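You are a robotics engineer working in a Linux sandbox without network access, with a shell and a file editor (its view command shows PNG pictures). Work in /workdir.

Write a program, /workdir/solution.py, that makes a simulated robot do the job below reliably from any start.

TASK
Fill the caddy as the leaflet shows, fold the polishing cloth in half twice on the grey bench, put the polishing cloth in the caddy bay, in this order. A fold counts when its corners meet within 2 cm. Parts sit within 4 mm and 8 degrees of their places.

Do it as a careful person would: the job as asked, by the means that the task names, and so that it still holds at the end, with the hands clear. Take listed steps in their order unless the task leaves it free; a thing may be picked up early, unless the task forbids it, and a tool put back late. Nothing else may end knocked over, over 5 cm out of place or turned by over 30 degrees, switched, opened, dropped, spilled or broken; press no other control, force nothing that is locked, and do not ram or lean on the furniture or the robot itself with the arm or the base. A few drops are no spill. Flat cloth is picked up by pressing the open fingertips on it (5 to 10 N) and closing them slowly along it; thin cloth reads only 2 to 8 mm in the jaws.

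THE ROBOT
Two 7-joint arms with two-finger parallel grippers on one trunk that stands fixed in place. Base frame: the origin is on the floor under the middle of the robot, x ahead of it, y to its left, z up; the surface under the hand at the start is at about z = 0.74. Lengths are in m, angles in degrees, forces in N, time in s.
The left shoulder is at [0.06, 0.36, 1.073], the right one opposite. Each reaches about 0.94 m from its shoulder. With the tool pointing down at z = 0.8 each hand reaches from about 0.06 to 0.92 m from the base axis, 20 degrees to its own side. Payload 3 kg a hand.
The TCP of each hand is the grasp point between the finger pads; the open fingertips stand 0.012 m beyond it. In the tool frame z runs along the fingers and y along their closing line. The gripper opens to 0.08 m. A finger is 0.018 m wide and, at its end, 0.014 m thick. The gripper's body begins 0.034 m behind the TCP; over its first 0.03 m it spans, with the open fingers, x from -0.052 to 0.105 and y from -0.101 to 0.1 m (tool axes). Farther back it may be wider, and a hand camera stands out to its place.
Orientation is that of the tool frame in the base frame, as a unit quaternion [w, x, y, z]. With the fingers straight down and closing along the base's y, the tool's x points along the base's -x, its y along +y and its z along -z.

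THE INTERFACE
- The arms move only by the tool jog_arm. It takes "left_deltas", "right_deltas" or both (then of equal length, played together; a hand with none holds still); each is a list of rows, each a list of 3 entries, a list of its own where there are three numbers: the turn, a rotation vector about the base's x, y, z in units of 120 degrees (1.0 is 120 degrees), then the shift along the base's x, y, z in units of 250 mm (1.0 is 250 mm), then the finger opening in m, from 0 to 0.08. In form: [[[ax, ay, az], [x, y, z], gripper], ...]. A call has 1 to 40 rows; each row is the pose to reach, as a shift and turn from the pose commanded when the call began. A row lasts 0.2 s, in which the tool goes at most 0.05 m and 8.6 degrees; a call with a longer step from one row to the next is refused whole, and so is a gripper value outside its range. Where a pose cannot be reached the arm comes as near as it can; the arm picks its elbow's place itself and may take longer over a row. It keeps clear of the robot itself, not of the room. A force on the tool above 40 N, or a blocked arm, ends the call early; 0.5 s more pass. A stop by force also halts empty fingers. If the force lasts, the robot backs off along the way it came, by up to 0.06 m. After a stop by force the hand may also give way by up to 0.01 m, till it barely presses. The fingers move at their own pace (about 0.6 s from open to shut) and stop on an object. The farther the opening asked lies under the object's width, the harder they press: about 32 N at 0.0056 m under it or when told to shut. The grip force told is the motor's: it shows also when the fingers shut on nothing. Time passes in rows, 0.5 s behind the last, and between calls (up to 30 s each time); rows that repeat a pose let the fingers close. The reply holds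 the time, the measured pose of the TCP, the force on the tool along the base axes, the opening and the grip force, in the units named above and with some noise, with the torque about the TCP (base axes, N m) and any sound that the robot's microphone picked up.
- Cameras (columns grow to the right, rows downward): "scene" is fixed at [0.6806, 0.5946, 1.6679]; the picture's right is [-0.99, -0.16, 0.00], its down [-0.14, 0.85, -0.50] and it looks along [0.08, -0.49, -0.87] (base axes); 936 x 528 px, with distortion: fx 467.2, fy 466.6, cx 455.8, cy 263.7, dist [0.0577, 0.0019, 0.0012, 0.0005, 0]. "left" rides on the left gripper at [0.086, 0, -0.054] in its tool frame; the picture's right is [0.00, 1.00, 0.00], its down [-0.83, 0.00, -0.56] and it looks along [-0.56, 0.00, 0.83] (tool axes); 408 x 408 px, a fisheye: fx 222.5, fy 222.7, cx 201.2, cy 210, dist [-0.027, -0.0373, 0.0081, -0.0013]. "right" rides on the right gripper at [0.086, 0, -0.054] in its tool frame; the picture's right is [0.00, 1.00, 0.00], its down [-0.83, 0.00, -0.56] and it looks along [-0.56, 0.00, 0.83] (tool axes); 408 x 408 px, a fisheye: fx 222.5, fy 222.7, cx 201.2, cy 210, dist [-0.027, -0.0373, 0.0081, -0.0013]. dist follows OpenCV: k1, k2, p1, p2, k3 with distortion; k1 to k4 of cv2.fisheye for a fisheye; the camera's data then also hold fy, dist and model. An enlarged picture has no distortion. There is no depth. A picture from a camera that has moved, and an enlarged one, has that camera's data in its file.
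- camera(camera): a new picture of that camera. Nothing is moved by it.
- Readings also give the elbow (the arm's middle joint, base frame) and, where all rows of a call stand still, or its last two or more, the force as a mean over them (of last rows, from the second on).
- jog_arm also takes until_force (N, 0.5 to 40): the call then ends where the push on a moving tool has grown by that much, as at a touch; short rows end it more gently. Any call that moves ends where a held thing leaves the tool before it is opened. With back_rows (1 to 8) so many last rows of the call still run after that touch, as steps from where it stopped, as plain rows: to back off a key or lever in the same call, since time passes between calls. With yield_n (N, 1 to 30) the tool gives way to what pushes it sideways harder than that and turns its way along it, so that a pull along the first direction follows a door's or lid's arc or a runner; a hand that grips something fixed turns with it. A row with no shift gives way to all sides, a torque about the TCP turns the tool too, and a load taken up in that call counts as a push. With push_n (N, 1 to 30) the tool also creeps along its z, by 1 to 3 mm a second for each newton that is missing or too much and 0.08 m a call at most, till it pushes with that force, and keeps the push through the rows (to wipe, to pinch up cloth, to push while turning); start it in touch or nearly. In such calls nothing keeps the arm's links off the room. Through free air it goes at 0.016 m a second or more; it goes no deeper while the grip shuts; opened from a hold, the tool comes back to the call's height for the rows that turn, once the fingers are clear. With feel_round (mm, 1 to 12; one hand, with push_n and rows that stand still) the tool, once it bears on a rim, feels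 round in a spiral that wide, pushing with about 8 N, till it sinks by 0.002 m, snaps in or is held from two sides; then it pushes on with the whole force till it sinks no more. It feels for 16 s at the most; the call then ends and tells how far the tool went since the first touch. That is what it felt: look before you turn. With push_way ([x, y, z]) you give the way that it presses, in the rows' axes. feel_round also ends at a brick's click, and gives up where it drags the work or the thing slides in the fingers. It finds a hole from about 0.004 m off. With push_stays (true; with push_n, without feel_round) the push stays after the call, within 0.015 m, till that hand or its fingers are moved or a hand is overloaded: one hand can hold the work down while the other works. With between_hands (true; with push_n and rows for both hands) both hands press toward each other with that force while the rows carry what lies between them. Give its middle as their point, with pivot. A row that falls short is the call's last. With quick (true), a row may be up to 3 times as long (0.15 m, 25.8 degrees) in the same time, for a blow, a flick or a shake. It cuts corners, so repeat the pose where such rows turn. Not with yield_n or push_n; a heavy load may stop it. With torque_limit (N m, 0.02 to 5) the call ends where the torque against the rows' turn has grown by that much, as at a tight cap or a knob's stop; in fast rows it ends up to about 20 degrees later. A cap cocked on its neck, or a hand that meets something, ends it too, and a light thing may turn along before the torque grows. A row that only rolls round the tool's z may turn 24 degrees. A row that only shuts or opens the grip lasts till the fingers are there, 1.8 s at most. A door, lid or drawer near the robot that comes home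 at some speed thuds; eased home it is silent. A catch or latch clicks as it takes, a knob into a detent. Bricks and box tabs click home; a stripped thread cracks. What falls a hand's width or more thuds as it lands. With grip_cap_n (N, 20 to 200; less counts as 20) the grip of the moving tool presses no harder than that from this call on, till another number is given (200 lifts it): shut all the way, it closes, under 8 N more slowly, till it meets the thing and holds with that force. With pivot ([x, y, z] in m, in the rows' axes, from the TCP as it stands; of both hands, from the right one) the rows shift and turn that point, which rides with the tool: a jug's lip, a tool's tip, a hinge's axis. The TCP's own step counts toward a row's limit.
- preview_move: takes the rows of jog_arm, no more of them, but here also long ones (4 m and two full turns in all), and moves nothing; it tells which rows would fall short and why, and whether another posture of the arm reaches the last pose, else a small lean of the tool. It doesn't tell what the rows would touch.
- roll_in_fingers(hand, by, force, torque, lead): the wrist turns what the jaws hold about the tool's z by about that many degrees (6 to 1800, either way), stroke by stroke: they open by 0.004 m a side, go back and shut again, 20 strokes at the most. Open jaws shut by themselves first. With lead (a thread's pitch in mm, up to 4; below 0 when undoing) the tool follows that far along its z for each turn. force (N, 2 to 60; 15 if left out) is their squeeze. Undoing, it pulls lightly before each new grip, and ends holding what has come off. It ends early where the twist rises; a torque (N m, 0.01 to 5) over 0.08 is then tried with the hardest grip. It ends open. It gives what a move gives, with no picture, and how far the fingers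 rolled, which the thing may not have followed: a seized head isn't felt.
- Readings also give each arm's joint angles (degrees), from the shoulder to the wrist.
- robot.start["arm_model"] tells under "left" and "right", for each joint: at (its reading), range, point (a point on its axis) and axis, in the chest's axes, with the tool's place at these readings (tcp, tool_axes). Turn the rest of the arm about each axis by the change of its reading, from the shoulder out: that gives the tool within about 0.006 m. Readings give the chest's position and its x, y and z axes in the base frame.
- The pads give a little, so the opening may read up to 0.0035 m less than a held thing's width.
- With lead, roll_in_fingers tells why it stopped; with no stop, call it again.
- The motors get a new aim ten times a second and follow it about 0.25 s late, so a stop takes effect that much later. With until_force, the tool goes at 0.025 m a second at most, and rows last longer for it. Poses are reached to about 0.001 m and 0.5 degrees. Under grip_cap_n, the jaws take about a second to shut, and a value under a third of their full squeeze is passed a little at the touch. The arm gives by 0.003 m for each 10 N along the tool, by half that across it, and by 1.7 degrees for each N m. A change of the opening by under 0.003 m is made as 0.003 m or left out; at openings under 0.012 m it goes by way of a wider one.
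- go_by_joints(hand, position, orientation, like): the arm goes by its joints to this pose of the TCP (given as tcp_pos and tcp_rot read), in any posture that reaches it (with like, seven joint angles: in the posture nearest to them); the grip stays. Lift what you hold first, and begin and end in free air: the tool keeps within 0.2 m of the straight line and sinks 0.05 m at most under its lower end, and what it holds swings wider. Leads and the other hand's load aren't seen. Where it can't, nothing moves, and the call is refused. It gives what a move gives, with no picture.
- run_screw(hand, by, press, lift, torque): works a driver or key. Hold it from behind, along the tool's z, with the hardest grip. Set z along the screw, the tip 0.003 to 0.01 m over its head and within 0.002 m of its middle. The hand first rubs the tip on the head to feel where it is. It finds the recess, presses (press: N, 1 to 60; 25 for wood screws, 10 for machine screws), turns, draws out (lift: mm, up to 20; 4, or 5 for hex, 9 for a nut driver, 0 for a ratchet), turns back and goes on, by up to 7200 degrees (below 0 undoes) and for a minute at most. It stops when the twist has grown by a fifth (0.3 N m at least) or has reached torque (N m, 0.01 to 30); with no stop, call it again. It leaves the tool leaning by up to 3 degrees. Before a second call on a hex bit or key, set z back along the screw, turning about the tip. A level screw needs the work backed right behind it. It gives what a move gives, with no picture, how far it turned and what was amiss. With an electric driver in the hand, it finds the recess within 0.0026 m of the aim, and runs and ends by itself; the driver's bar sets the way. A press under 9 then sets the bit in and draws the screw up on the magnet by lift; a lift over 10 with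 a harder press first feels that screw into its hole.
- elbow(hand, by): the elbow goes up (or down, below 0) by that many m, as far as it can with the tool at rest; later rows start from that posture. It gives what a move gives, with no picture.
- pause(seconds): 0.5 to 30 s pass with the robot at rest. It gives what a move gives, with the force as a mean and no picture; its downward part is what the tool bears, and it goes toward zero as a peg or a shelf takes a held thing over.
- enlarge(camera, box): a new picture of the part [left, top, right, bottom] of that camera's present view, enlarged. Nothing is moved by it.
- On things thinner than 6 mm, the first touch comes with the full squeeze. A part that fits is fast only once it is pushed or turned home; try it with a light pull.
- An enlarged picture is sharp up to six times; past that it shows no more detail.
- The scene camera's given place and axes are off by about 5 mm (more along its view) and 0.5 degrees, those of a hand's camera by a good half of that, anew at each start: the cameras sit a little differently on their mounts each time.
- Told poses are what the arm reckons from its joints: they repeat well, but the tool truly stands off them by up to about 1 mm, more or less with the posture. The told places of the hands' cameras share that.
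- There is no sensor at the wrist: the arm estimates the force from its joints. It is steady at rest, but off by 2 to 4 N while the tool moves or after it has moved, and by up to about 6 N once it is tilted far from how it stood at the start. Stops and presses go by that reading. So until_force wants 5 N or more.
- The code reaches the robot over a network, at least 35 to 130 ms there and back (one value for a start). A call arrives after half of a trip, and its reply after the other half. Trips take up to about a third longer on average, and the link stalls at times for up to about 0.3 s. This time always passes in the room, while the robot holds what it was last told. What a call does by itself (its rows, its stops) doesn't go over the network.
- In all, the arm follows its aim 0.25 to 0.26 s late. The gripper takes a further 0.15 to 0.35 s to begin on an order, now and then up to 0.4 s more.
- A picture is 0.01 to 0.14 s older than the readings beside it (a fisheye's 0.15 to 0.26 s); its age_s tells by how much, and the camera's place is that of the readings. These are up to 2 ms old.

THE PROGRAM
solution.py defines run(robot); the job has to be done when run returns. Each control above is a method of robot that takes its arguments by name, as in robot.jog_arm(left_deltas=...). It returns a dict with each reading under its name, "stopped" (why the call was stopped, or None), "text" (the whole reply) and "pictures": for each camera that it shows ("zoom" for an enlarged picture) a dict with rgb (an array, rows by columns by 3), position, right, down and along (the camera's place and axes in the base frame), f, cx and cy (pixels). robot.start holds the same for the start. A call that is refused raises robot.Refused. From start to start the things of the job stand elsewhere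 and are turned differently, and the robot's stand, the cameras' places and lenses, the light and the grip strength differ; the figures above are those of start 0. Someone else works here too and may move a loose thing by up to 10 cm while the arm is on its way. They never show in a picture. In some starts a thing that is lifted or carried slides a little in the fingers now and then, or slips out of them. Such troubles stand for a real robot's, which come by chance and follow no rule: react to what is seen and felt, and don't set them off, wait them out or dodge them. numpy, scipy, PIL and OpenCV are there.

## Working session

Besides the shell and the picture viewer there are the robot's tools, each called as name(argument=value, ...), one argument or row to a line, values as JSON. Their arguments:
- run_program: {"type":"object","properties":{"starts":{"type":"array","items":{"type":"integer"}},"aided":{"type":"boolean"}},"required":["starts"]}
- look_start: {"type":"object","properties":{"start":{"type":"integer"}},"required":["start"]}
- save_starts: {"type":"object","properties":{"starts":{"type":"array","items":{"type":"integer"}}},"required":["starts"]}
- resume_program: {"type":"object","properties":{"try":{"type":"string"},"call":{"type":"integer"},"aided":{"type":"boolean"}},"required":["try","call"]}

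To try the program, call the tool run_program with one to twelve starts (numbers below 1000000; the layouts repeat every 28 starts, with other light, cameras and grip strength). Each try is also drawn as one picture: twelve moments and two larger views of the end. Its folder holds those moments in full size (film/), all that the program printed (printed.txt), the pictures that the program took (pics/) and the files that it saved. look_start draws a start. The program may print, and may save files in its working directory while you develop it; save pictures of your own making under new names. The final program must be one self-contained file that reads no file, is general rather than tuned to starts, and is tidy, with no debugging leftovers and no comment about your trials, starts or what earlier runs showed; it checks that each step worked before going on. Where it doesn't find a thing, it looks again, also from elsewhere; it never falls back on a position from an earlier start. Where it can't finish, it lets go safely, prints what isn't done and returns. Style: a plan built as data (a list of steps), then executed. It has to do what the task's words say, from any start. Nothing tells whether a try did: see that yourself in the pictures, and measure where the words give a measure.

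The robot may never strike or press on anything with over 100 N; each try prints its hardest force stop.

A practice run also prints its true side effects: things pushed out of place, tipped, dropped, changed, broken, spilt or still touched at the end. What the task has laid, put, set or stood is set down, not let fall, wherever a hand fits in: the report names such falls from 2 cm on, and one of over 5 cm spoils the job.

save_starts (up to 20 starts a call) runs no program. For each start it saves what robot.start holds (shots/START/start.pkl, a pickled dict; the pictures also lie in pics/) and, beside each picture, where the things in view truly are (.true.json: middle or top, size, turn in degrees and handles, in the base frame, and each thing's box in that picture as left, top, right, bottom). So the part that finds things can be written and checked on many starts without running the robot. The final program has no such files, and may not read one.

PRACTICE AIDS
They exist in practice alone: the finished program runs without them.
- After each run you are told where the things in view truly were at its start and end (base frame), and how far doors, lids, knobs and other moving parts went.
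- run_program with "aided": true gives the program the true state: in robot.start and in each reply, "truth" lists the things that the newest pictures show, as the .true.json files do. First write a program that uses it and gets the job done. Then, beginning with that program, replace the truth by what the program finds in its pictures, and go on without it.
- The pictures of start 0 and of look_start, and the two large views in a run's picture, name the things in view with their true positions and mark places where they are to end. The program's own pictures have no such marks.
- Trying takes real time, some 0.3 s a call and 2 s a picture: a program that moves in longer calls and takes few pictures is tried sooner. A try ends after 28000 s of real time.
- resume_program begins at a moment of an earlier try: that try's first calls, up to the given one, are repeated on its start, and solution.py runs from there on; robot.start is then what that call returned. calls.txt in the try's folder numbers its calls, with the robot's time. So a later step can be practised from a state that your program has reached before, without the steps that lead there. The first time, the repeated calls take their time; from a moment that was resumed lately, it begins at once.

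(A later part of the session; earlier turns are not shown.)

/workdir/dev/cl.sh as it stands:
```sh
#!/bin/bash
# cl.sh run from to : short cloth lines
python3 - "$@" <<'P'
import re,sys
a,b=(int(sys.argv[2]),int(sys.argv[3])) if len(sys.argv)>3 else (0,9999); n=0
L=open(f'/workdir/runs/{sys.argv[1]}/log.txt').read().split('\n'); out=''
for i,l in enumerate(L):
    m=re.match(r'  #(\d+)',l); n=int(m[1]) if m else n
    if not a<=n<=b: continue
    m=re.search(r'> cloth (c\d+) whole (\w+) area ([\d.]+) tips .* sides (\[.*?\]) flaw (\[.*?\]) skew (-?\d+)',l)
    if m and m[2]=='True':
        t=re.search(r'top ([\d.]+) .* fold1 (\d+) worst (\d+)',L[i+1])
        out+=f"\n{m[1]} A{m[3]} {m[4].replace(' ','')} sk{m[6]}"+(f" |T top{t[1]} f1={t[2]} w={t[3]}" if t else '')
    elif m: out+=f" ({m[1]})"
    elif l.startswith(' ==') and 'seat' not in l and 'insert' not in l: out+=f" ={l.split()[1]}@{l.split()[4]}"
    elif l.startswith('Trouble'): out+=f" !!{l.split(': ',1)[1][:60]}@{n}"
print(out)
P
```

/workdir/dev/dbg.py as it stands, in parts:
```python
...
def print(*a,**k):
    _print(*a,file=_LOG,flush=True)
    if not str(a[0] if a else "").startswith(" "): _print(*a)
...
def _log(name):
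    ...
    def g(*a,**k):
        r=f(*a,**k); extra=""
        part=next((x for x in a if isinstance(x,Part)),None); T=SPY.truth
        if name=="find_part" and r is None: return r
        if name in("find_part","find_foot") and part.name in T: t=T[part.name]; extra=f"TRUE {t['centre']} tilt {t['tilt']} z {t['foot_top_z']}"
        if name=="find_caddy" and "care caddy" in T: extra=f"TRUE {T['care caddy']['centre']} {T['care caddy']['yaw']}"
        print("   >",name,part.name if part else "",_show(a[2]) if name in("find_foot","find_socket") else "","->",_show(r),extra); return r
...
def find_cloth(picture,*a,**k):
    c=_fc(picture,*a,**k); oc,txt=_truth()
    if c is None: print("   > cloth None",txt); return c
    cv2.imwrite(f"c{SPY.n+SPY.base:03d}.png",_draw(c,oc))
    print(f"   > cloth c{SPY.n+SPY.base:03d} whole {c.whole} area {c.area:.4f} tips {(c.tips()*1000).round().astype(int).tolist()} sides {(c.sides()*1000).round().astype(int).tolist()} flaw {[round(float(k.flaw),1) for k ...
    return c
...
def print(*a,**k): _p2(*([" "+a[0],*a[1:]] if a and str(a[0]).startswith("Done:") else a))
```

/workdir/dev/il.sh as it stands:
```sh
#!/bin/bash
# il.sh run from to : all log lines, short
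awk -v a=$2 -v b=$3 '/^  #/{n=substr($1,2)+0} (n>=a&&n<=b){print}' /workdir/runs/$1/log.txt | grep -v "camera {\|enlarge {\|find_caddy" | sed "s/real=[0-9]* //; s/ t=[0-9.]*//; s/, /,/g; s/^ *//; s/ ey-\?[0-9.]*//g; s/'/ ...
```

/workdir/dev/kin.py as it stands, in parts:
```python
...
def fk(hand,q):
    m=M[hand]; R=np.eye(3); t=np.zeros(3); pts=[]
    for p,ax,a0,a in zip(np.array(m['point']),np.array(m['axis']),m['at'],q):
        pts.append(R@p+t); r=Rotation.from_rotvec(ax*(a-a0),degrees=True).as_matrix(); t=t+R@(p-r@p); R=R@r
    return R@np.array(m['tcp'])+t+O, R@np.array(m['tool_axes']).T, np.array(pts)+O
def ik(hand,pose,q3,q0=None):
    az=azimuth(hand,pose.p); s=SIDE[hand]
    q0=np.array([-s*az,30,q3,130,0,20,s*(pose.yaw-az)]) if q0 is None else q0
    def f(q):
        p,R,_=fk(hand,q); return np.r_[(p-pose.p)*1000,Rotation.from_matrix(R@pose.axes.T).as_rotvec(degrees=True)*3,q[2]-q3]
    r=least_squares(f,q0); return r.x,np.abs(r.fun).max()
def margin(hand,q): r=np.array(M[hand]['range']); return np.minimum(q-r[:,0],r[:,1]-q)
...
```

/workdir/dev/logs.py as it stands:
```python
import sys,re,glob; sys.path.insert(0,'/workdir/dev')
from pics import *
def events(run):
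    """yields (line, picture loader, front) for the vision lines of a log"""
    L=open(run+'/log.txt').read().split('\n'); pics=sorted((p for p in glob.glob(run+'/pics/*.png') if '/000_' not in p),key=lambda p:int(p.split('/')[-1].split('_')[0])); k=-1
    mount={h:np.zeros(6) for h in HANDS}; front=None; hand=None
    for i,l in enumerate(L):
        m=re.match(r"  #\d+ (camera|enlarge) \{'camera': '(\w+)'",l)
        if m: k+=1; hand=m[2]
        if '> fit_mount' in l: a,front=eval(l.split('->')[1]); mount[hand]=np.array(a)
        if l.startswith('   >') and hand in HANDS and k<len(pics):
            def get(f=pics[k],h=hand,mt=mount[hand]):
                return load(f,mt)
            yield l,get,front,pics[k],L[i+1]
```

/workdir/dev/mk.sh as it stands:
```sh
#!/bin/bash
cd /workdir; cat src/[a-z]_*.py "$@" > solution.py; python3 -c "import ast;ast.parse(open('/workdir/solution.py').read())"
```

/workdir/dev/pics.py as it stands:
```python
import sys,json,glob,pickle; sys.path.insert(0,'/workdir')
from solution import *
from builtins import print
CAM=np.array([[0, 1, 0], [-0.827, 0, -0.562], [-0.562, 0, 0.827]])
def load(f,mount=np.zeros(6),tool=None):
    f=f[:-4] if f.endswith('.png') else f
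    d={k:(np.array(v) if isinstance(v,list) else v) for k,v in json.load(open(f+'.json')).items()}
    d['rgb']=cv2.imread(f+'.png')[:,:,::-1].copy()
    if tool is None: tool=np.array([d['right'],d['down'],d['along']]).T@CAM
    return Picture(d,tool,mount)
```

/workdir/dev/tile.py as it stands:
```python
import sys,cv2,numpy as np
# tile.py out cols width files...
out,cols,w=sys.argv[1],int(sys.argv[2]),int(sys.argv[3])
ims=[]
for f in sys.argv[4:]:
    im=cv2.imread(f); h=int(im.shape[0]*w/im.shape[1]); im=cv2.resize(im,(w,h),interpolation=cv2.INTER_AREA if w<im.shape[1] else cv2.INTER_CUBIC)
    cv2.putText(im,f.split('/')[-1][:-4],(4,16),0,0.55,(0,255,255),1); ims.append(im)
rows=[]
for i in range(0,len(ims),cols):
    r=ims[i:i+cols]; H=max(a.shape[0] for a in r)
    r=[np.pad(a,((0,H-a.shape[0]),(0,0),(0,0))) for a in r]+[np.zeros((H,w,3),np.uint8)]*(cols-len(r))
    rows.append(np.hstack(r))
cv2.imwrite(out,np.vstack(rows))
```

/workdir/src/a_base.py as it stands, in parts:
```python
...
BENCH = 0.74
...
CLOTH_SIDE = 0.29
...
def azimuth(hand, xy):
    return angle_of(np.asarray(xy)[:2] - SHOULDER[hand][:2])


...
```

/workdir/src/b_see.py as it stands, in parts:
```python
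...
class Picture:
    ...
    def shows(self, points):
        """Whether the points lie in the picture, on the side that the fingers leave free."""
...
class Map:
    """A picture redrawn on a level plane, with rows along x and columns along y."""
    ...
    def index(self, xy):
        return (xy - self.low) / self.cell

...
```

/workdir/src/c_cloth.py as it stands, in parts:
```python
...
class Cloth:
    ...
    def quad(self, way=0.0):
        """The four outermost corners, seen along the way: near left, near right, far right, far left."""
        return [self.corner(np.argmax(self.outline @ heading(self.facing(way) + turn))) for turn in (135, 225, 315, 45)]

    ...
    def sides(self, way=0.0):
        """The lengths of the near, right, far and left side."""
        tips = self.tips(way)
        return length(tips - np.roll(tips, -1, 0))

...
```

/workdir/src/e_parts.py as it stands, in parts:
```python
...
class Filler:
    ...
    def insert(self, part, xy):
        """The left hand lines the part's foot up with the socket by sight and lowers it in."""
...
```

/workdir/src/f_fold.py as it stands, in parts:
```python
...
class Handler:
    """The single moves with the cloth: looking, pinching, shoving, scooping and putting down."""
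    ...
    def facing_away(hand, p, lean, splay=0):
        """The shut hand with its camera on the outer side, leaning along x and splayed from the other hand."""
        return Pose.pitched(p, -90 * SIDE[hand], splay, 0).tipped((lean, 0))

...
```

```bash
cd /workdir; dev/cl.sh 054_start127 | sed 's/=take_next_corner@[0-9]*/n/g; s/ |T top/ /' | cut -c1-200
```

```text
 !!stopped in row 3 (right hand): the held thing left the tool;@45 !!stopped in row 5 (left hand): the held thing left the tool; @114 =draw_caddy@171 =spread@199
c201 A0.0246 [206,94,154,170] sk-18 0.794 f1=125 w=220 =peel@201 =draw_in@201
c212 A0.0258 [212,48,200,175] sk-17 0.789 f1=132 w=228 =peel@212 n (c223) =lay_away@231
c241 A0.0869 [289,283,305,291] sk15 0.749 f1=289 w=416 =square_up@241
c252 A0.0878 [294,289,303,291] sk9 0.749 f1=290 w=417 =fold_once@252
c254 A0.0879 [294,288,303,292] sk9 0.749 f1=290 w=417 !!the cloth is not in the fingers@261 =put_down@261 =spread@268
c272 A0.0312 [241,71,270,117] sk-51 0.789 f1=31 w=126 =peel@272 !!the cloth is no longer where it was@276 =put_down@276 =spread@278
c283 A0.0312 [242,71,272,117] sk-53 0.789 f1=31 w=126 =peel@283 !!stopped in row 5 (right hand): the arm was blocked; the comm@291 =put_down@291 =spread@295
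c299 A0.0258 [265,82,252,68] sk-14 0.801 f1=80 w=190 =peel@299 n (c309) =lay_away@318
c328 A0.0397 [126,229,291,194] sk-18 0.783 f1=258 w=289 =peel@328 n (c337) n (c340) n (c343) n (c346) =put_down@346
c355 A0.0271 [188,115,174,170] sk-75 0.789 f1=127 w=221 =peel@355 =draw_in@355
c364 A0.0274 [171,137,157,173] sk-72 0.782 f1=129 w=206 =peel@364 !!the cloth is no longer where it was@367 =put_down@367 =spread@369
c373 A0.0274 [172,137,157,173] sk-72 0.782 f1=129 w=206 =peel@373 n (c383) =lay_away@391
c401 A0.0400 [125,255,317,148] sk10 0.78 f1=222 w=295 =peel@401 =draw_in@401
c410 A0.0396 [29,250,312,270] sk11 0.775 f1=224 w=289 =peel@410 n (c420) =lay_toward@429
c441 A0.0808 [285,290,289,265] sk33 0.761 f1=284 w=403 =peel@441 n (c451) n (c454) n (c457) n (c460) =put_down@460
c469 A0.0224 [228,57,262,64] sk-28 0.789 f1=130 w=192 =peel@469 n (c479) =lay_away@488 (c498)
c500 A0.0592 [192,262,264,206] sk11 0.773 f1=238 w=269 =peel@500 =draw_in@500
c509 A0.0617 [185,260,214,254] sk11 0.771 f1=232 w=277 =peel@509 n (c519) n (c522) n (c525) n (c528) =put_down@528
c537 A0.0254 [264,52,203,178] sk91 0.789 f1=187 w=226 =peel@537 =draw_in@537
c546 A0.0268 [261,53,225,173] sk87 0.781 f1=186 w=228 =peel@546 !!the cloth is no longer where it was@550 =put_down@550 =spread@552
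c557 A0.0268 [261,53,225,174] sk87 0.781 f1=186 w=228 =peel@557 n (c568) n (c571) n (c574) =lay_toward@582
c594 A0.0454 [256,217,195,215] sk-6 0.774 f1=203 w=287 =peel@594 n (c604) n (c607) n (c610) n (c613) =lay_away@622
c632 A0.0435 [226,196,292,107] sk5 0.774 f1=261 w=285 =peel@632 n (c642) n (c645) n (c648) n (c651) =put_down@651
c662 A0.0211 [99,151,219,170] sk-83 0.793 f1=233 w=244 =peel@662 !!the cloth is not in the fingers@668 =put_down@668 =spread@670
c673 A0.0210 [100,151,212,158] sk-83 0.797 f1=226 w=236 =peel@673 n (c683) n (c686) n (c689) n (c692) =lay_toward@701
c714 A0.0720 [242,263,278,296] sk28 0.77 f1=274 w=381 =peel@714 n (c724) n (c727) n (c730) n (c733) =put_down@733
c742 A0.0364 [218,141,215,149] sk60 0.785 f1=133 w=261 =peel@742 n (c753) n (c756) n (c759) n (c762) =put_down@762
c772 A0.0267 [144,130,245,124] sk-40 0.795 f1=116 w=172 =peel@772 n (c783) n (c786) n (c789) n (c792) =put_down@792
c802 A0.0263 [192,135,229,74] sk-23 0.797 f1=111 w=153 =peel@802 n (c812) n (c815) =lay_toward@824
c836 A0.0449 [273,232,225,135] sk-120 0.774 f1=188 w=347 =peel@836 =draw_in@836
c845 A0.0463 [275,225,226,143] sk-116 0.775 f1=177 w=348 =peel@845 n (c855) n (c858) n (c861) n (c864) =put_down@864
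c873 A0.0215 [161,132,240,95] sk67 0.791 f1=162 w=222 =peel@873 =draw_in@873
c882 A0.0208 [160,131,245,94] sk58 0.789 f1=168 w=221 =peel@882 n (c892) n (c895) n (c898) n (c901) =put_down@901
c910 A0.0318 [230,190,189,86] sk-24 0.787 f1=131 w=189 =peel@910 n (c920) n (c923) =lay_away@931
c942 A0.0678 [299,204,305,246] sk-18 0.765 f1=196 w=353 =relay@942 =lay_toward@949
c961 A0.0788 [285,267,292,267] sk-8 0.757 f1=239 w=379 =relay@961 =lay_toward@968 !!the cloth does not come to lie flat@973 =put_down@973 =spread@975
c982 A0.0729 [285,230,297,256] sk-12 0.757 f1=233 w=370 =relay@982 =lay_toward@989
c1001 A0.0688 [288,228,298,237] sk-15 0.766 f1=227 w=369 =peel@1001 n (c1012) n (c1015) n (c1018) =lay_toward@1026
c1038 A0.0387 [299,90,240,193] sk3 0.772 f1=183 w=251 =peel@1038 =draw_in@1038
c1049 A0.0391 [295,88,267,157] sk-2 0.77 f1=180 w=252 =peel@1049 n (c1059) n (c1062) n (c1065) n (c1068) =put_down@1068
c1078 A0.0350 [229,150,216,87] sk-33 0.779 f1=172 w=173 =peel@1078 n (c1089) n (c1092) n (c1095) n (c1098) =put_down@1098
c1108 A0.0276 [204,162,187,104] sk-106 0.804 f1=140 w=200 =peel@1108 n (c1118) n (c1121) n (c1124) n (c1127) =put_down@1127
c1136 A0.0333 [297,45,241,105] sk21 0.784 f1=119 w=205 =relay@1136 !!the cloth is no longer where it was@1139 =put_down@1139 =spread@1141
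c1148 A0.0332 [300,43,241,107] sk22 0.784 f1=119 w=205 =relay@1148 !!the cloth is no longer where it was@1151 =put_down@1151
```

```bash
cd /workdir; python3 dev/tile.py out/a.png 7 270 $(for c in 254 272 299 328 355 373 401 410 441 469 500 509 537 557 594 632 662 673 714 742 772 802 836 873 910 942 961 982 1001 1038 1078 1108 1136 1148; do echo runs/054_start127/c$c.png; done)
```

```text
(no output)
```

View /workdir/out/a.png

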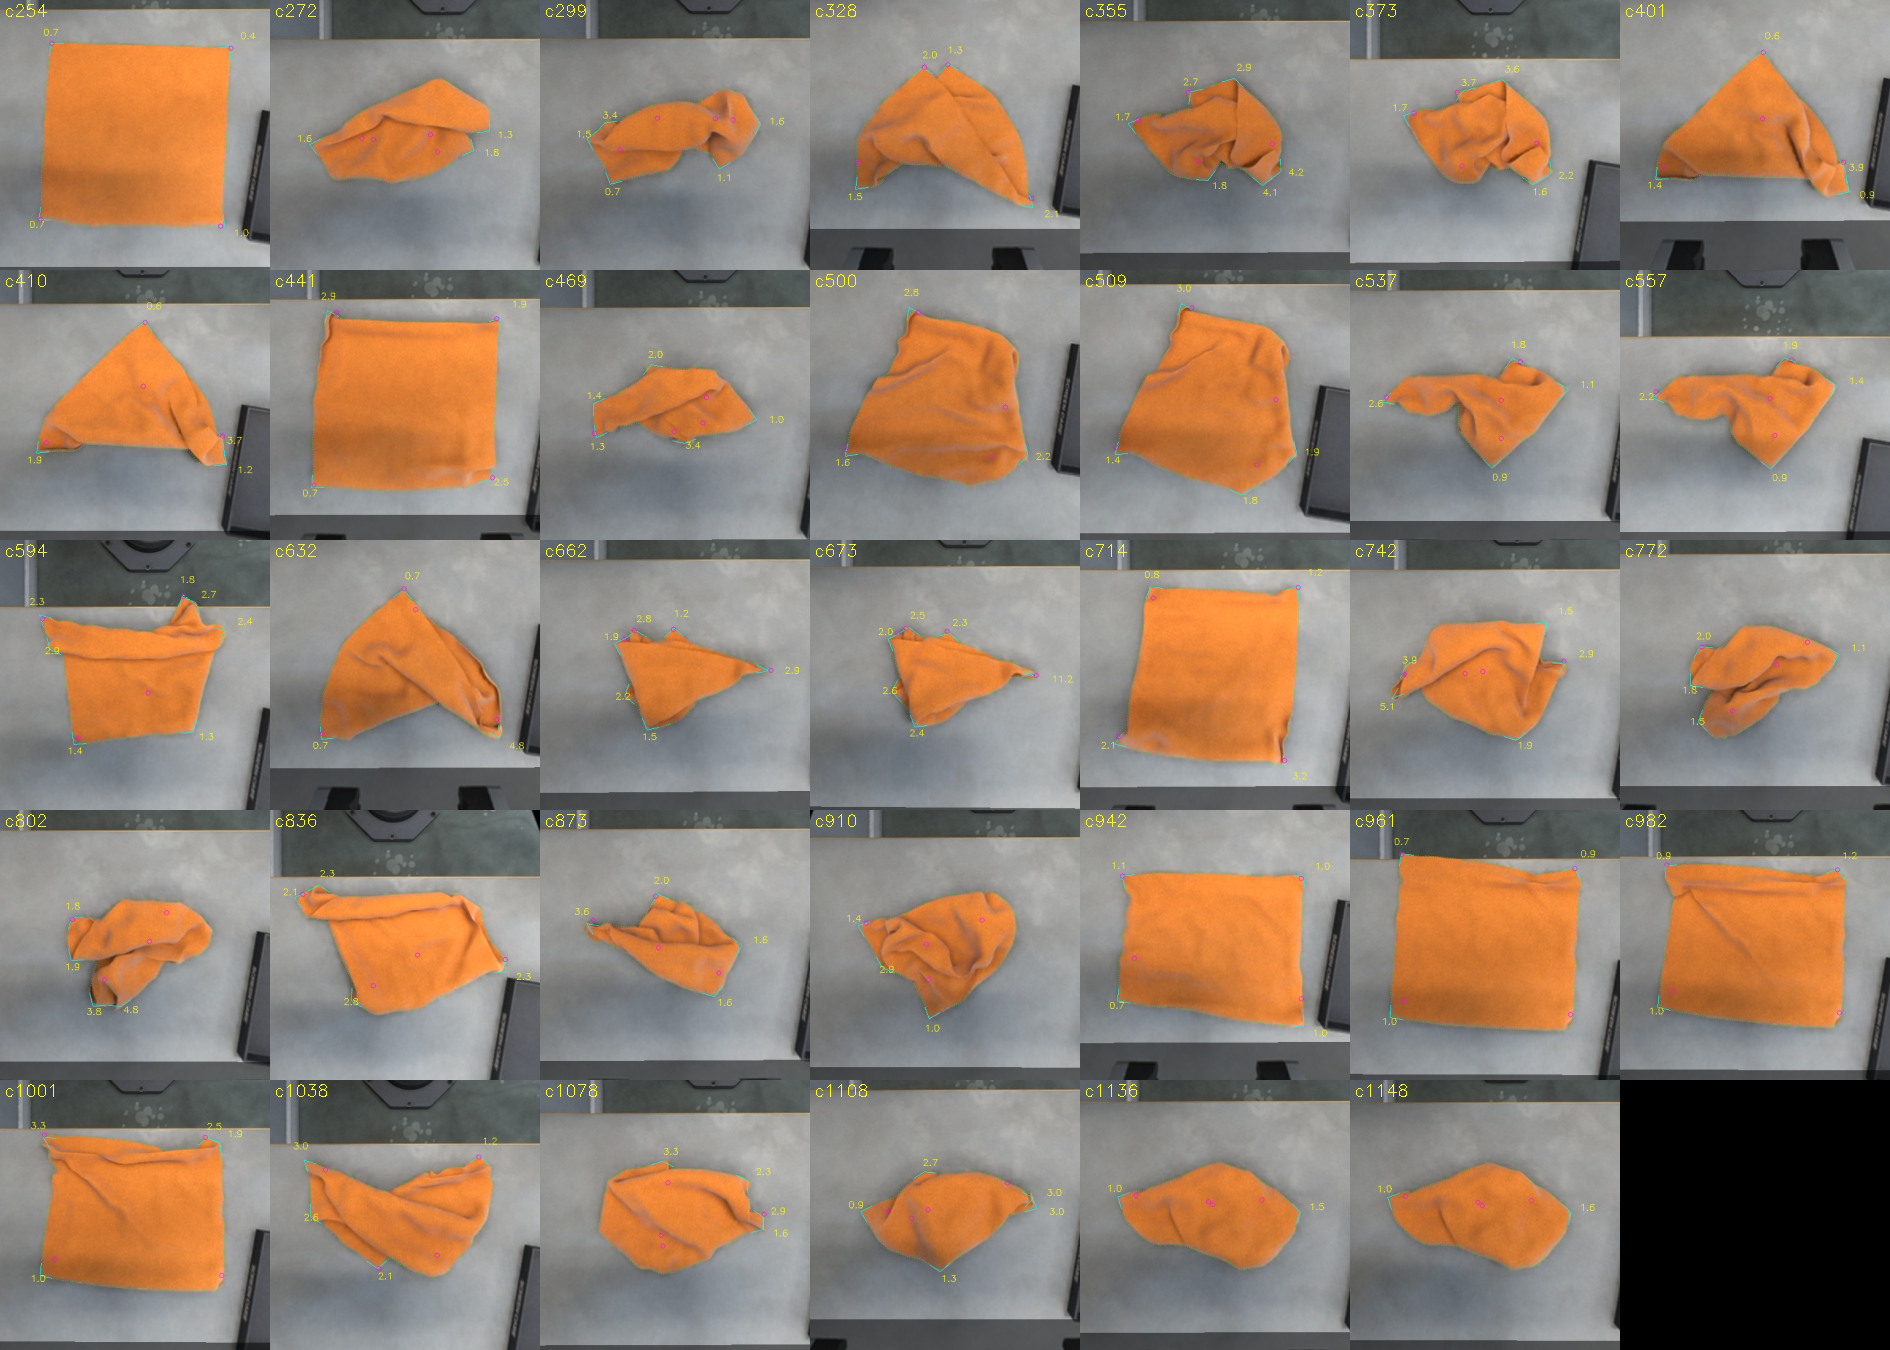

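```bash
cd /workdir; dev/il.sh 054_start127 283 292 190 | grep -v TRUE; dev/mk.sh; cat > /tmp/fl.py <<'E'
import sys,re; sys.path.insert(0,'/workdir/dev')
from logs import *
import glob
for run in sorted(glob.glob('/workdir/runs/05[24]_*')):
    L=open(run+'/log.txt').read(); calls=[int(c) for c in re.findall(r'== (?:fold_once|square_up) at call (\d+)',L)]; out=[]
    for l,get,front,f,nx in events(run):
        m=re.search(r'cloth c(\d+) whole True.*tips (\[\[.*?\]\])',l)
        if m and int(m[1]) in calls:
            c=find_cloth(get(),np.mean(eval(m[2]),0)/1000,front)
            out.append(f"A{c.area/CLOTH_SIDE**2:.2f} s{c.sides().min()*1000:.0f} f{max(k.flaw for k in c.quad()):.1f} r{(c.relief>0.02).sum()}")
    print(run.split('/')[-1],' | '.join(out))
E
cd /tmp; python3 /tmp/fl.py
```

```text
> cloth c283 whole True area 0.0312 tips [[594,-44],[700,-261],[760,-224],[679,36]] sides [242,71,272,117] flaw [2.3,1.5,1.5,1.4] skew -53
== peel at call 283 real 761
#284 n=8  r [0.696,-0.1699,0.9607] F[-0.4,0.6,1.1] w0.0398 
#285 n=12  r [0.704,-0.2354,0.8341] F[0.9,0.4,2.6] w0.0398 
#287 n=3  r [0.7041,-0.2355,0.7596] F[0.4,-1.0,-0.7] w0.0398 
#288 n=5 {push_n: 7} r [0.7049,-0.2353,0.7541] F[-2.4,0.6,7.7] w0.0395 
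#289 n=2 {push_n: 7,grip_cap_n: 60} r [0.7056,-0.2348,0.756] F[-0.4,-0.4,9.2] w0.0025 
#290 n=5  r [0.702,-0.2355,0.7758] F[-1.6,-0.3,-0.1] w0.0025 
#291 n=5  r [0.7022,-0.2664,0.8385] F[-0.5,2.0,3.6] w0.0025 stop 5 (right hand): the arm was blocked
Trouble (spread the cloth out): stop 5 (right hand): the arm was blocked
== put_down at call 291 real 802
#292 n=1  l [0.5197,0.3302,0.9999] F[2.3,1.2,1.8] w0.04  
052_start13 A1.03 s287 f0.9 r0 | A1.04 s291 f0.9 r0
052_start14 A1.03 s286 f1.1 r0 | A1.05 s289 f0.9 r0
052_start19 A1.03 s286 f0.9 r8 | A1.05 s290 f1.0 r0
052_start2 A1.03 s286 f1.2 r17 | A1.05 s290 f0.9 r29
052_start22 A1.02 s283 f0.8 r5 | A1.04 s287 f0.8 r0
052_start3 A1.02 s284 f0.8 r9 | A1.04 s287 f1.0 r8
052_start4 A1.02 s280 f1.2 r0 | A1.04 s285 f1.1 r0 | A1.04 s287 f1.9 r20 | A1.06 s295 f1.9 r23
052_start6 A1.02 s280 f1.3 r24 | A1.05 s286 f1.1 r0
054_start112 A1.02 s278 f1.1 r0 | A1.04 s285 f1.0 r3
054_start113 A1.03 s284 f0.9 r0 | A1.05 s292 f1.0 r0
054_start117 A1.03 s284 f0.8 r15 | A1.05 s289 f1.0 r5
054_start119 A1.04 s288 f1.0 r0 | A1.05 s291 f1.0 r0
054_start120 A1.02 s280 f1.4 r0 | A1.05 s283 f1.2 r0
054_start121 A1.03 s280 f1.3 r0 | A1.04 s284 f1.1 r0
054_start122 A1.03 s287 f1.0 r8 | A1.04 s291 f0.9 r0
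054_start123 A1.02 s282 f1.2 r8 | A1.05 s285 f1.1 r3
054_start124 A1.04 s288 f1.1 r0 | A1.06 s290 f0.8 r0
054_start127 A1.03 s282 f1.0 r0 | A1.04 s289 f1.0 r0
054_start128 A1.03 s287 f1.0 r1 | A1.05 s291 f0.8 r0
054_start129 A1.03 s287 f1.0 r20 | A1.06 s291 f0.9 r0
```

```bash
cd /workdir; grep "^  #2\(8[3-9]\|9[0-3]\) " runs/054_start127/log.txt | cut -c1-330; echo; python3 - <<'E'
import re,glob
for run in sorted(glob.glob('/workdir/runs/05[24]_*')):
    e=[(float(m[2]),int(m[1])) for l in open(run+'/log.txt') for m in [re.search(r'^  #(\d+).* r \[.*ey(-?[\d.]+)',l)] if m]
    print(run.split('_')[-1],min(e),end='; ')
E
grep -c "blocked" runs/05*/log.txt | grep -v ":0"; cat dev/kin.py | head -40
```

```text
  #283 enlarge {'camera': 'right', 'box': [79, 31, 320, 272]}
  #284 t=468.9 real=764 n=8  r [0.696, -0.1699, 0.9607] F[-0.4, 0.6, 1.1] w0.0398 ey-0.36 
  #285 t=471.9 real=768 n=12  r [0.704, -0.2354, 0.8341] F[0.9, 0.4, 2.6] w0.0398 ey-0.42 
  #286 camera {'camera': 'right'}
  #287 t=473.3 real=772 n=3  r [0.7041, -0.2355, 0.7596] F[0.4, -1.0, -0.7] w0.0398 ey-0.41 
  #288 t=474.8 real=778 n=5 {'push_n': 7} r [0.7049, -0.2353, 0.7541] F[-2.4, 0.6, 7.7] w0.0395 ey-0.41 
  #289 t=476.1 real=785 n=2 {'push_n': 7, 'grip_cap_n': 60} r [0.7056, -0.2348, 0.756] F[-0.4, -0.4, 9.2] w0.0025 ey-0.41 
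  #290 t=477.7 real=793 n=5  r [0.702, -0.2355, 0.7758] F[-1.6, -0.3, -0.1] w0.0025 ey-0.41 
  #291 t=479.1 real=802 n=5  r [0.7022, -0.2664, 0.8385] F[-0.5, 2.0, 3.6] w0.0025 ey-0.42 stopped in row 5 (right hand): the arm was blocked; the commanded pose is now the measured one the right forearm leant on something, up to 40 N stops so far: 1
  #292 t=480.3 real=808 n=1  l [0.5197, 0.3302, 0.9999] F[2.3, 1.2, 1.8] w0.04 ey0.36  stops so far: 1
  #293 t=486.0 real=843 n=26  r [0.7023, -0.2179, 0.7705] F[-1.8, -0.8, 0.7] w0.0025 ey-0.39  the right forearm leant on something, up to 6 N stops so far: 1

start13 (-0.42, 273); start14 (-0.39, 197); start19 (-0.37, 207); start2 (-0.41, 202); start22 (-0.45, 120); start3 (-0.4, 226); start4 (-0.42, 38); start6 (-0.39, 238); start112 (-0.42, 272); start113 (-0.42, 257); start117 (-0.42, 249); start119 (-0.38, 220); start120 (-0.38, 169); start121 (-0.42, 252); start122 (-0.39, 165); start123 (-0.41, 42); start124 (-0.39, 41); start127 (-0.42, 285); start128 (-0.4, 238); start129 (-0.39, 219); runs/052_start22/log.txt:1
runs/054_start127/log.txt:2
import sys,pickle; sys.path.insert(0,'/workdir')
from solution import *
from builtins import print
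S=pickle.load(open('/workdir/shots/0/start.pkl','rb')); M=S['arm_model']; O=np.array([0,0,1.0728])
def fk(hand,q):
    m=M[hand]; R=np.eye(3); t=np.zeros(3); pts=[]
    for p,ax,a0,a in zip(np.array(m['point']),np.array(m['axis']),m['at'],q):
        pts.append(R@p+t); r=Rotation.from_rotvec(ax*(a-a0),degrees=True).as_matrix(); t=t+R@(p-r@p); R=R@r
    return R@np.array(m['tcp'])+t+O, R@np.array(m['tool_axes']).T, np.array(pts)+O
def ik(hand,pose,q3,q0=None):
    az=azimuth(hand,pose.p); s=SIDE[hand]
    q0=np.array([-s*az,30,q3,130,0,20,s*(pose.yaw-az)]) if q0 is None else q0
    def f(q):
        p,R,_=fk(hand,q); return np.r_[(p-pose.p)*1000,Rotation.from_matrix(R@pose.axes.T).as_rotvec(degrees=True)*3,q[2]-q3]
    r=least_squares(f,q0); return r.x,np.abs(r.fun).max()
def margin(hand,q): r=np.array(M[hand]['range']); return np.minimum(q-r[:,0],r[:,1]-q)
def scan(hand,pose,rng=range(-60,61,15)):
    for q3 in rng:
        q,e=ik(hand,pose,q3); m=margin(hand,q)
        print("  ",q.round().astype(int).tolist(),"err",round(e,1),"margin",round(m.min()),"j",m.argmin()+1,"elbow",fk(hand,q)[2][3].round(2).tolist())
if __name__=="__main__":
  for F,lean in ((0.2814,29),(0.3814,35)):
    for hand,y in (("left",0.033),("right",-0.071)):
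        print(F,hand); scan(hand,Handler.facing_away(hand,[F-0.015,y,0.75],lean,10),range(-60,61,20))
```

```bash
cd /workdir; grep -n "leant\|blocked\|touched\|struck\|bumped" runs/05[24]*/log.txt | sed 's/real=[0-9]* //; s/; the commanded pose is now the measured one//; s/runs.//; s/.log.txt:[0-9]*://' | cut -c1-260; echo; cat runs/05[24]*/log.txt | grep "^  #.* n=" | sed 's/.*ey-\?[0-9.]* *//' | sed 's/[0-9.-]\+/N/g' | cut -c1-170 | sort | uniq -c | sort -rn | head -30
```

```text
052_start22  #114 joints right [22.0, 20.0, 0.0, 110.0, 0.0, 50.0, 34.0] -> [42.2, -40.9, -22.4, 171.8, -34.5, 39.7, 60.7] [0.3598, -0.2355, 0.9766] stopped (right hand): the arm was blocked (forearm on something outside)
052_start22  #115 t=197.8 n=9  r [0.4002, -0.2482, 0.8697] F[1.4, -0.7, -1.4] w0.06 ey-0.39  the right forearm leant on something, up to 8 N stops so far: 1
054_start127  #291 t=479.1 n=5  r [0.7022, -0.2664, 0.8385] F[-0.5, 2.0, 3.6] w0.0025 ey-0.42 stopped in row 5 (right hand): the arm was blocked the right forearm leant on something, up to 40 N stops so far: 1
054_start127Trouble (spread the cloth out): stopped in row 5 (right hand): the arm was blocked
054_start127  #293 t=486.0 n=26  r [0.7023, -0.2179, 0.7705] F[-1.8, -0.8, 0.7] w0.0025 ey-0.39  the right forearm leant on something, up to 6 N stops so far: 1

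   4759 
    847 stops so far: N
     59 stopped in row N (right hand): the force on the tool changed by as much as was asked; the commanded pose now l
     58 stopped in row N (left hand): the force on the tool changed by as much as was asked; the commanded pose now l
     19 stopped in row N (left hand): the force on the tool changed by as much as was asked; the commanded pose now li
      5 stopped in row N (left hand): the held thing left the tool; the commanded pose is now the measured one
      3 stopped in row N (left hand): the held thing left the tool; the commanded pose is now the measured one heard: thud
      2 the right forearm leant on something, up to N N stops so far: N
      2 stopped in row N (right hand): the force on the tool changed by as much as was asked; the commanded pose now l stops so far: N
      2 stopped in row N (left hand): the force on the tool changed by as much as was asked; the commanded pose now li stops so far: N
      1 stopped in row N (right hand): the held thing left the tool; the commanded pose is now the measured one heard: thud
      1 stopped in row N (right hand): the held thing left the tool; the commanded pose is now the measured one
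      1 stopped in row N (right hand): the arm was blocked; the commanded pose is now the measured one the right forearm leant on something, up to N N stops so far: N
      1 stopped in row N (left hand): the force on the tool changed by as much as was asked; the commanded pose now l stops so far: N
      1 left hand out of reach, approached as far as the arm can: row N (row N: the arm would meet the robot's body; short by N m and N degrees) stops so far: N
      1 left hand out of reach, approached as far as the arm can: row N (row N: the arm would meet the robot's body; short by N m and N degrees) right hand out of reach, approach
```

```bash
cd /tmp; cat > /tmp/w.py <<'E'
import sys,re; sys.path.insert(0,'/workdir/dev')
from logs import *
ims=[]
for run in ['054_start127','052_start22','054_start117','054_start112']:
    best=None
    for l,get,front,f,nx in events('/workdir/runs/'+run):
        if 'find_part' in l and f.endswith('right.png'):
            p=get(); k=p.shows(np.array([[front+d,-0.55,BENCH] for d in np.arange(0,0.4,0.02)])).sum()
            if best is None or k>best[0]: best=(k,p,front)
    _,p,front=best; v=Map(p,(front+0.15,-0.42),(0.25,0.22),BENCH,0.001); im=np.ascontiguousarray(np.clip(v.rgb*1.3,0,255)[...,::-1].astype(np.uint8))
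    for y in np.arange(-0.6,-0.25,0.05): c=int(v.index(np.array([0,y]))[1]); cv2.line(im,(c,0),(c,25),(0,255,255)); cv2.putText(im,f"{y:.2f}",(c-18,40),0,0.4,(0,255,255))
    cv2.putText(im,run,(5,490),0,0.5,(0,255,255)); ims.append(im)
cv2.imwrite('/workdir/out/a.png',np.hstack(ims))
E
python3 /tmp/w.py; cd /workdir; dev/il.sh 052_start22 105 121 200 | grep -v find_part; grep -h "would meet" runs/05[24]*/log.txt | cut -c1-420; grep -l "would meet" runs/05[24]*/log.txt
```

```text
#105 n=10 {until_force: 6} l [0.5948,0.352,0.8102] F[1.6,0.6,0.9] w0.0202 stop 10 (left hand): touch
#106 n=1  l [0.5948,0.352,0.8102] F[1.5,0.2,0.1] w0.0432 
#107 n=2  l [0.5942,0.3521,0.8747] F[0.9,0.2,-1.8] w0.0432 
#108 n=9  l [0.5412,0.2559,1.0589] F[1.4,-0.1,-0.6] w0.0432 
#110 n=8  l [0.5704,0.355,0.9329] F[1.6,0.7,-0.6] w0.0432 
> stands_in swab tube  -> np.True_ 
Done: stand the swab tube in its socket
== seat at call 111 real 242 dusting brush
#112 n=8  r [0.3596,-0.241,0.9444] F[2.4,-1.0,0.2] w0.0799 
#114 joints right [22.0,20.0,0.0,110.0,0.0,50.0,34.0] -> [42.2,-40.9,-22.4,171.8,-34.5,39.7,60.7] [0.3598,-0.2355,0.9766] stopped (right hand): the arm was blocked (forearm on something outside)
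#115 n=9  r [0.4002,-0.2482,0.8697] F[1.4,-0.7,-1.4] w0.06  the right forearm leant on something,up to 8 N 
#117 n=1  r [0.4002,-0.2476,0.8437] F[1.9,-1.0,-0.3] w0.06  
#118 n=10 {until_force: 8} r [0.4005,-0.2472,0.7942] F[2.7,0.1,0.3] w0.06  
#119 n=1 {grip_cap_n: 40} r [0.4004,-0.2471,0.7943] F[2.7,0.2,0.5] w0.0226  
#120 n=3  r [0.4003,-0.2476,0.9097] F[3.1,-0.1,-0.2] w0.0223  
#121 joints right [18.0,20.0,0.0,110.0,0.0,50.0,0.0] -> [-27.3,-21.7,51.6,161.8,29.4,35.7,-20.4] [0.4007,-0.247,0.9091] 
  #241 t=432.0 real=703 n=3  l [0.2681, 0.0329, 0.759] F[-1.6, -1.7, -0.7] w0.0557 ey0.21 | r [0.2684, -0.0726, 0.758] F[2.7, -1.5, -0.2] w0.0559 ey-0.26  left hand out of reach, approached as far as the arm can: row 3 (row 3: the arm would meet the robot's body; short by 0.009 m and 0.0 degrees) right hand out of reach, approached as far as the arm can: row 3 (row 3: the arm would meet the robot's body; short by 0.0
  #290 t=517.2 real=864 n=3  l [0.2676, -0.0277, 0.757] F[1.3, -0.3, 0.4] w0.0559 ey0.15  left hand out of reach, approached as far as the arm can: row 3 (row 3: the arm would meet the robot's body; short by 0.007 m and 0.0 degrees) stops so far: 1
runs/052_start22/log.txt
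```

View /workdir/out/a.png

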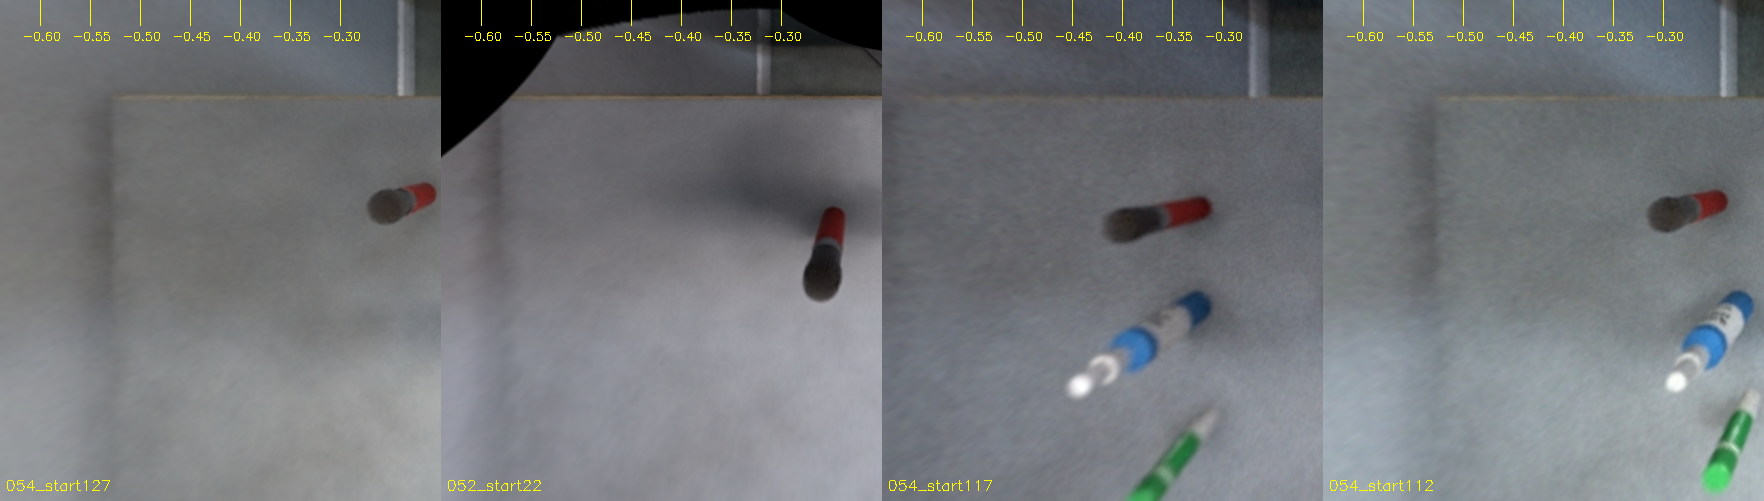

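```bash
cd /workdir; grep "joints right" runs/054_start112/log.txt runs/054_start123/log.txt runs/052_start2/log.txt| cut -d: -f2 | cut -c1-170; dev/il.sh 054_start112 262 276 10 >/dev/null; grep "^  #2\(6[5-9]\|7[0-6]\) t" runs/054_start112/log.txt | sed 's/.*| r/r/' | cut -c1-90; cd /tmp; cat > /tmp/k.py <<'E'
import sys; sys.path.insert(0,'/workdir/dev')
from kin import *
print(fk('right',[42.2,-40.9,-22.4,171.8,-34.5,39.7,60.7])[2].round(2).tolist())
for F,lean in ((0.2814,29),(0.3314,35),(0.4314,35),(0.5314,35)):
  for y in (-0.072,-0.11):
    pose=Handler.facing_away("right",[F-0.015,y,0.75],lean,10); az=azimuth("right",pose.p); out=[]
    for q3 in (-10,0,10,20,30):
        q,e=ik("right",pose,q3,np.array([az-28,30,q3,140,-132,35,-(pose.yaw-az)+120])); m=margin("right",q); P=fk("right",q)[2]
        out.append(f"q3 {q3}: ey {P[3][1]:.2f} m{m.min():.0f}j{m.argmin()+1}"+("!" if e>1 else ""))
    print(F,y,*out,sep=" | ")
E
python3 /tmp/k.py
```

```text
  #16 joints right [34.0, 20.0, 0.0, 110.0, 0.0, 50.0, -141.0] -> [28.3, 24.0, 5.4, 116.9, -3.5, 39.4, -138.9] [0.5575, -0.0304, 0.8752] 
  #264 joints right [-3.0, 30.0, 25.0, 140.0, -132.0, 35.0, 52.0] -> [-20.8, 18.7, 38.1, 134.2, -123.8, 10.3, 40.4] [0.5368, -0.1408, 0.8801] 
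  #283 joints right [24.0, 20.0, 0.0, 110.0, 0.0, 50.0, -64.0] -> [11.1, 60.2, 15.3, 53.8, 5.0, 86.9, -67.7] [0.7128, -0.0692, 0.8748] 
  #45 joints right [13.0, 20.0, 0.0, 110.0, 0.0, 50.0, 0.0] -> [17.5, 19.0, -4.6, 116.7, 2.3, 44.4, -1.5] [0.6404, -0.2245, 0.9212] 
  #235 joints right [2.0, 30.0, 25.0, 140.0, -132.0, 35.0, 57.0] -> [-4.7, 4.1, 29.4, 147.1, -138.4, 9.3, 67.5] [0.437, -0.1413, 0.8801] 
  #254 joints right [24.0, 20.0, 0.0, 110.0, 0.0, 50.0, -64.0] -> [9.3, 54.1, 16.3, 65.0, 5.0, 81.8, -68.2] [0.6947, -0.0752, 0.8753] 
  #275 joints right [37.0, 20.0, 0.0, 110.0, 0.0, 50.0, -143.0] -> [30.1, 19.1, 7.1, 125.3, -4.0, 35.5, -140.0] [0.5061, -0.0203, 0.8746] 
  #38 joints right [24.0, 20.0, 0.0, 110.0, 0.0, 50.0, 69.0] -> [15.8, -13.4, 11.9, 148.3, -16.3, 41.6, 84.5] [0.4613, -0.1797, 0.9864] 
  #209 joints right [20.0, 20.0, 0.0, 110.0, 0.0, 50.0, -70.0] -> [4.7, 26.0, 14.1, 112.3, 1.7, 66.5, -72.6] [0.5535, -0.1778, 0.8719] 
  #230 joints right [10.0, 30.0, 25.0, 140.0, -132.0, 35.0, 65.0] -> [29.7, -9.0, 4.1, 162.6, -132.8, 12.8, 71.3] [0.3368, -0.1423, 0.8801] 
  #268 joints right [44.0, 20.0, 0.0, 110.0, 0.0, 50.0, -136.0] -> [31.0, 9.4, 13.0, 140.4, -4.4, 30.5, -132.2] [0.4066, -0.0209, 0.8753] 
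r [0.5168, -0.0704, 0.8303] F[1.7, 0.1, -2.2] w0.0559 ey-0.35 
r [0.5169, -0.0707, 0.7499] F[0.5, 1.7, -2.1] w0.0559 ey-0.36 
r [0.5281, -0.0709, 0.7503] F[-0.8, 2.4, -2.2] w0.0559 ey-0.36 
r [0.5282, -0.071, 0.7504] F[-0.9, 2.4, -2.1] w0.03 ey-0.36 
r [0.5236, -0.0722, 0.7565] F[0.6, 2.3, -2.9] w0.022 ey-0.36 
r [0.5237, -0.0722, 0.7565] F[0.7, 2.2, -2.8] w0.0027 ey-0.36 
r [0.5657, -0.0715, 0.8753] F[-1.3, -0.2, -1.7] w0.0027 ey-0.42 
r [0.6984, -0.0696, 0.7685] F[-2.8, 0.8, -0.9] w0.0027 ey-0.33 
r [0.6981, -0.0696, 0.7684] F[-2.5, 1.1, -1.2] w0.0163 ey-0.33 
[[0.06, -0.36, 1.07], [0.06, -0.36, 1.07], [-0.09, -0.5, 1.31], [-0.03, -0.48, 1.36], [0.25, -0.3, 1.17], [0.25, -0.3, 1.17], [0.34, -0.23, 1.07]]
0.2814 | -0.072 | q3 -10: ey -0.19 m18j7 | q3 0: ey -0.21 m22j4 | q3 10: ey -0.22 m21j4 | q3 20: ey -0.24 m20j4 | q3 30: ey -0.25 m20j4
0.2814 | -0.11 | q3 -10: ey -0.21 m13j7 | q3 0: ey -0.22 m17j4 | q3 10: ey -0.24 m17j4 | q3 20: ey -0.25 m16j4 | q3 30: ey -0.27 m15j4
0.3314 | -0.072 | q3 -10: ey -0.19 m20j7 | q3 0: ey -0.21 m24j4 | q3 10: ey -0.23 m24j4 | q3 20: ey -0.24 m23j4 | q3 30: ey -0.26 m22j4
0.3314 | -0.11 | q3 -10: ey -0.21 m16j7 | q3 0: ey -0.22 m19j5 | q3 10: ey -0.24 m19j4 | q3 20: ey -0.26 m19j4 | q3 30: ey -0.28 m18j4
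0.4314 | -0.072 | q3 -10: ey -0.20 m15j5 | q3 0: ey -0.22 m19j5 | q3 10: ey -0.25 m21j5 | q3 20: ey -0.27 m23j5 | q3 30: ey -0.30 m25j5
0.4314 | -0.11 | q3 -10: ey -0.21 m8j5 | q3 0: ey -0.24 m11j5 | q3 10: ey -0.26 m14j5 | q3 20: ey -0.29 m16j5 | q3 30: ey -0.32 m18j5
0.5314 | -0.072 | q3 -10: ey -0.20 m10j5 | q3 0: ey -0.23 m17j5 | q3 10: ey -0.26 m22j5 | q3 20: ey -0.30 m25j5 | q3 30: ey -0.33 m27j5
0.5314 | -0.11 | q3 -10: ey -0.22 m0j5 | q3 0: ey -0.25 m8j5 | q3 10: ey -0.28 m14j5 | q3 20: ey -0.31 m18j5 | q3 30: ey -0.35 m21j5
```

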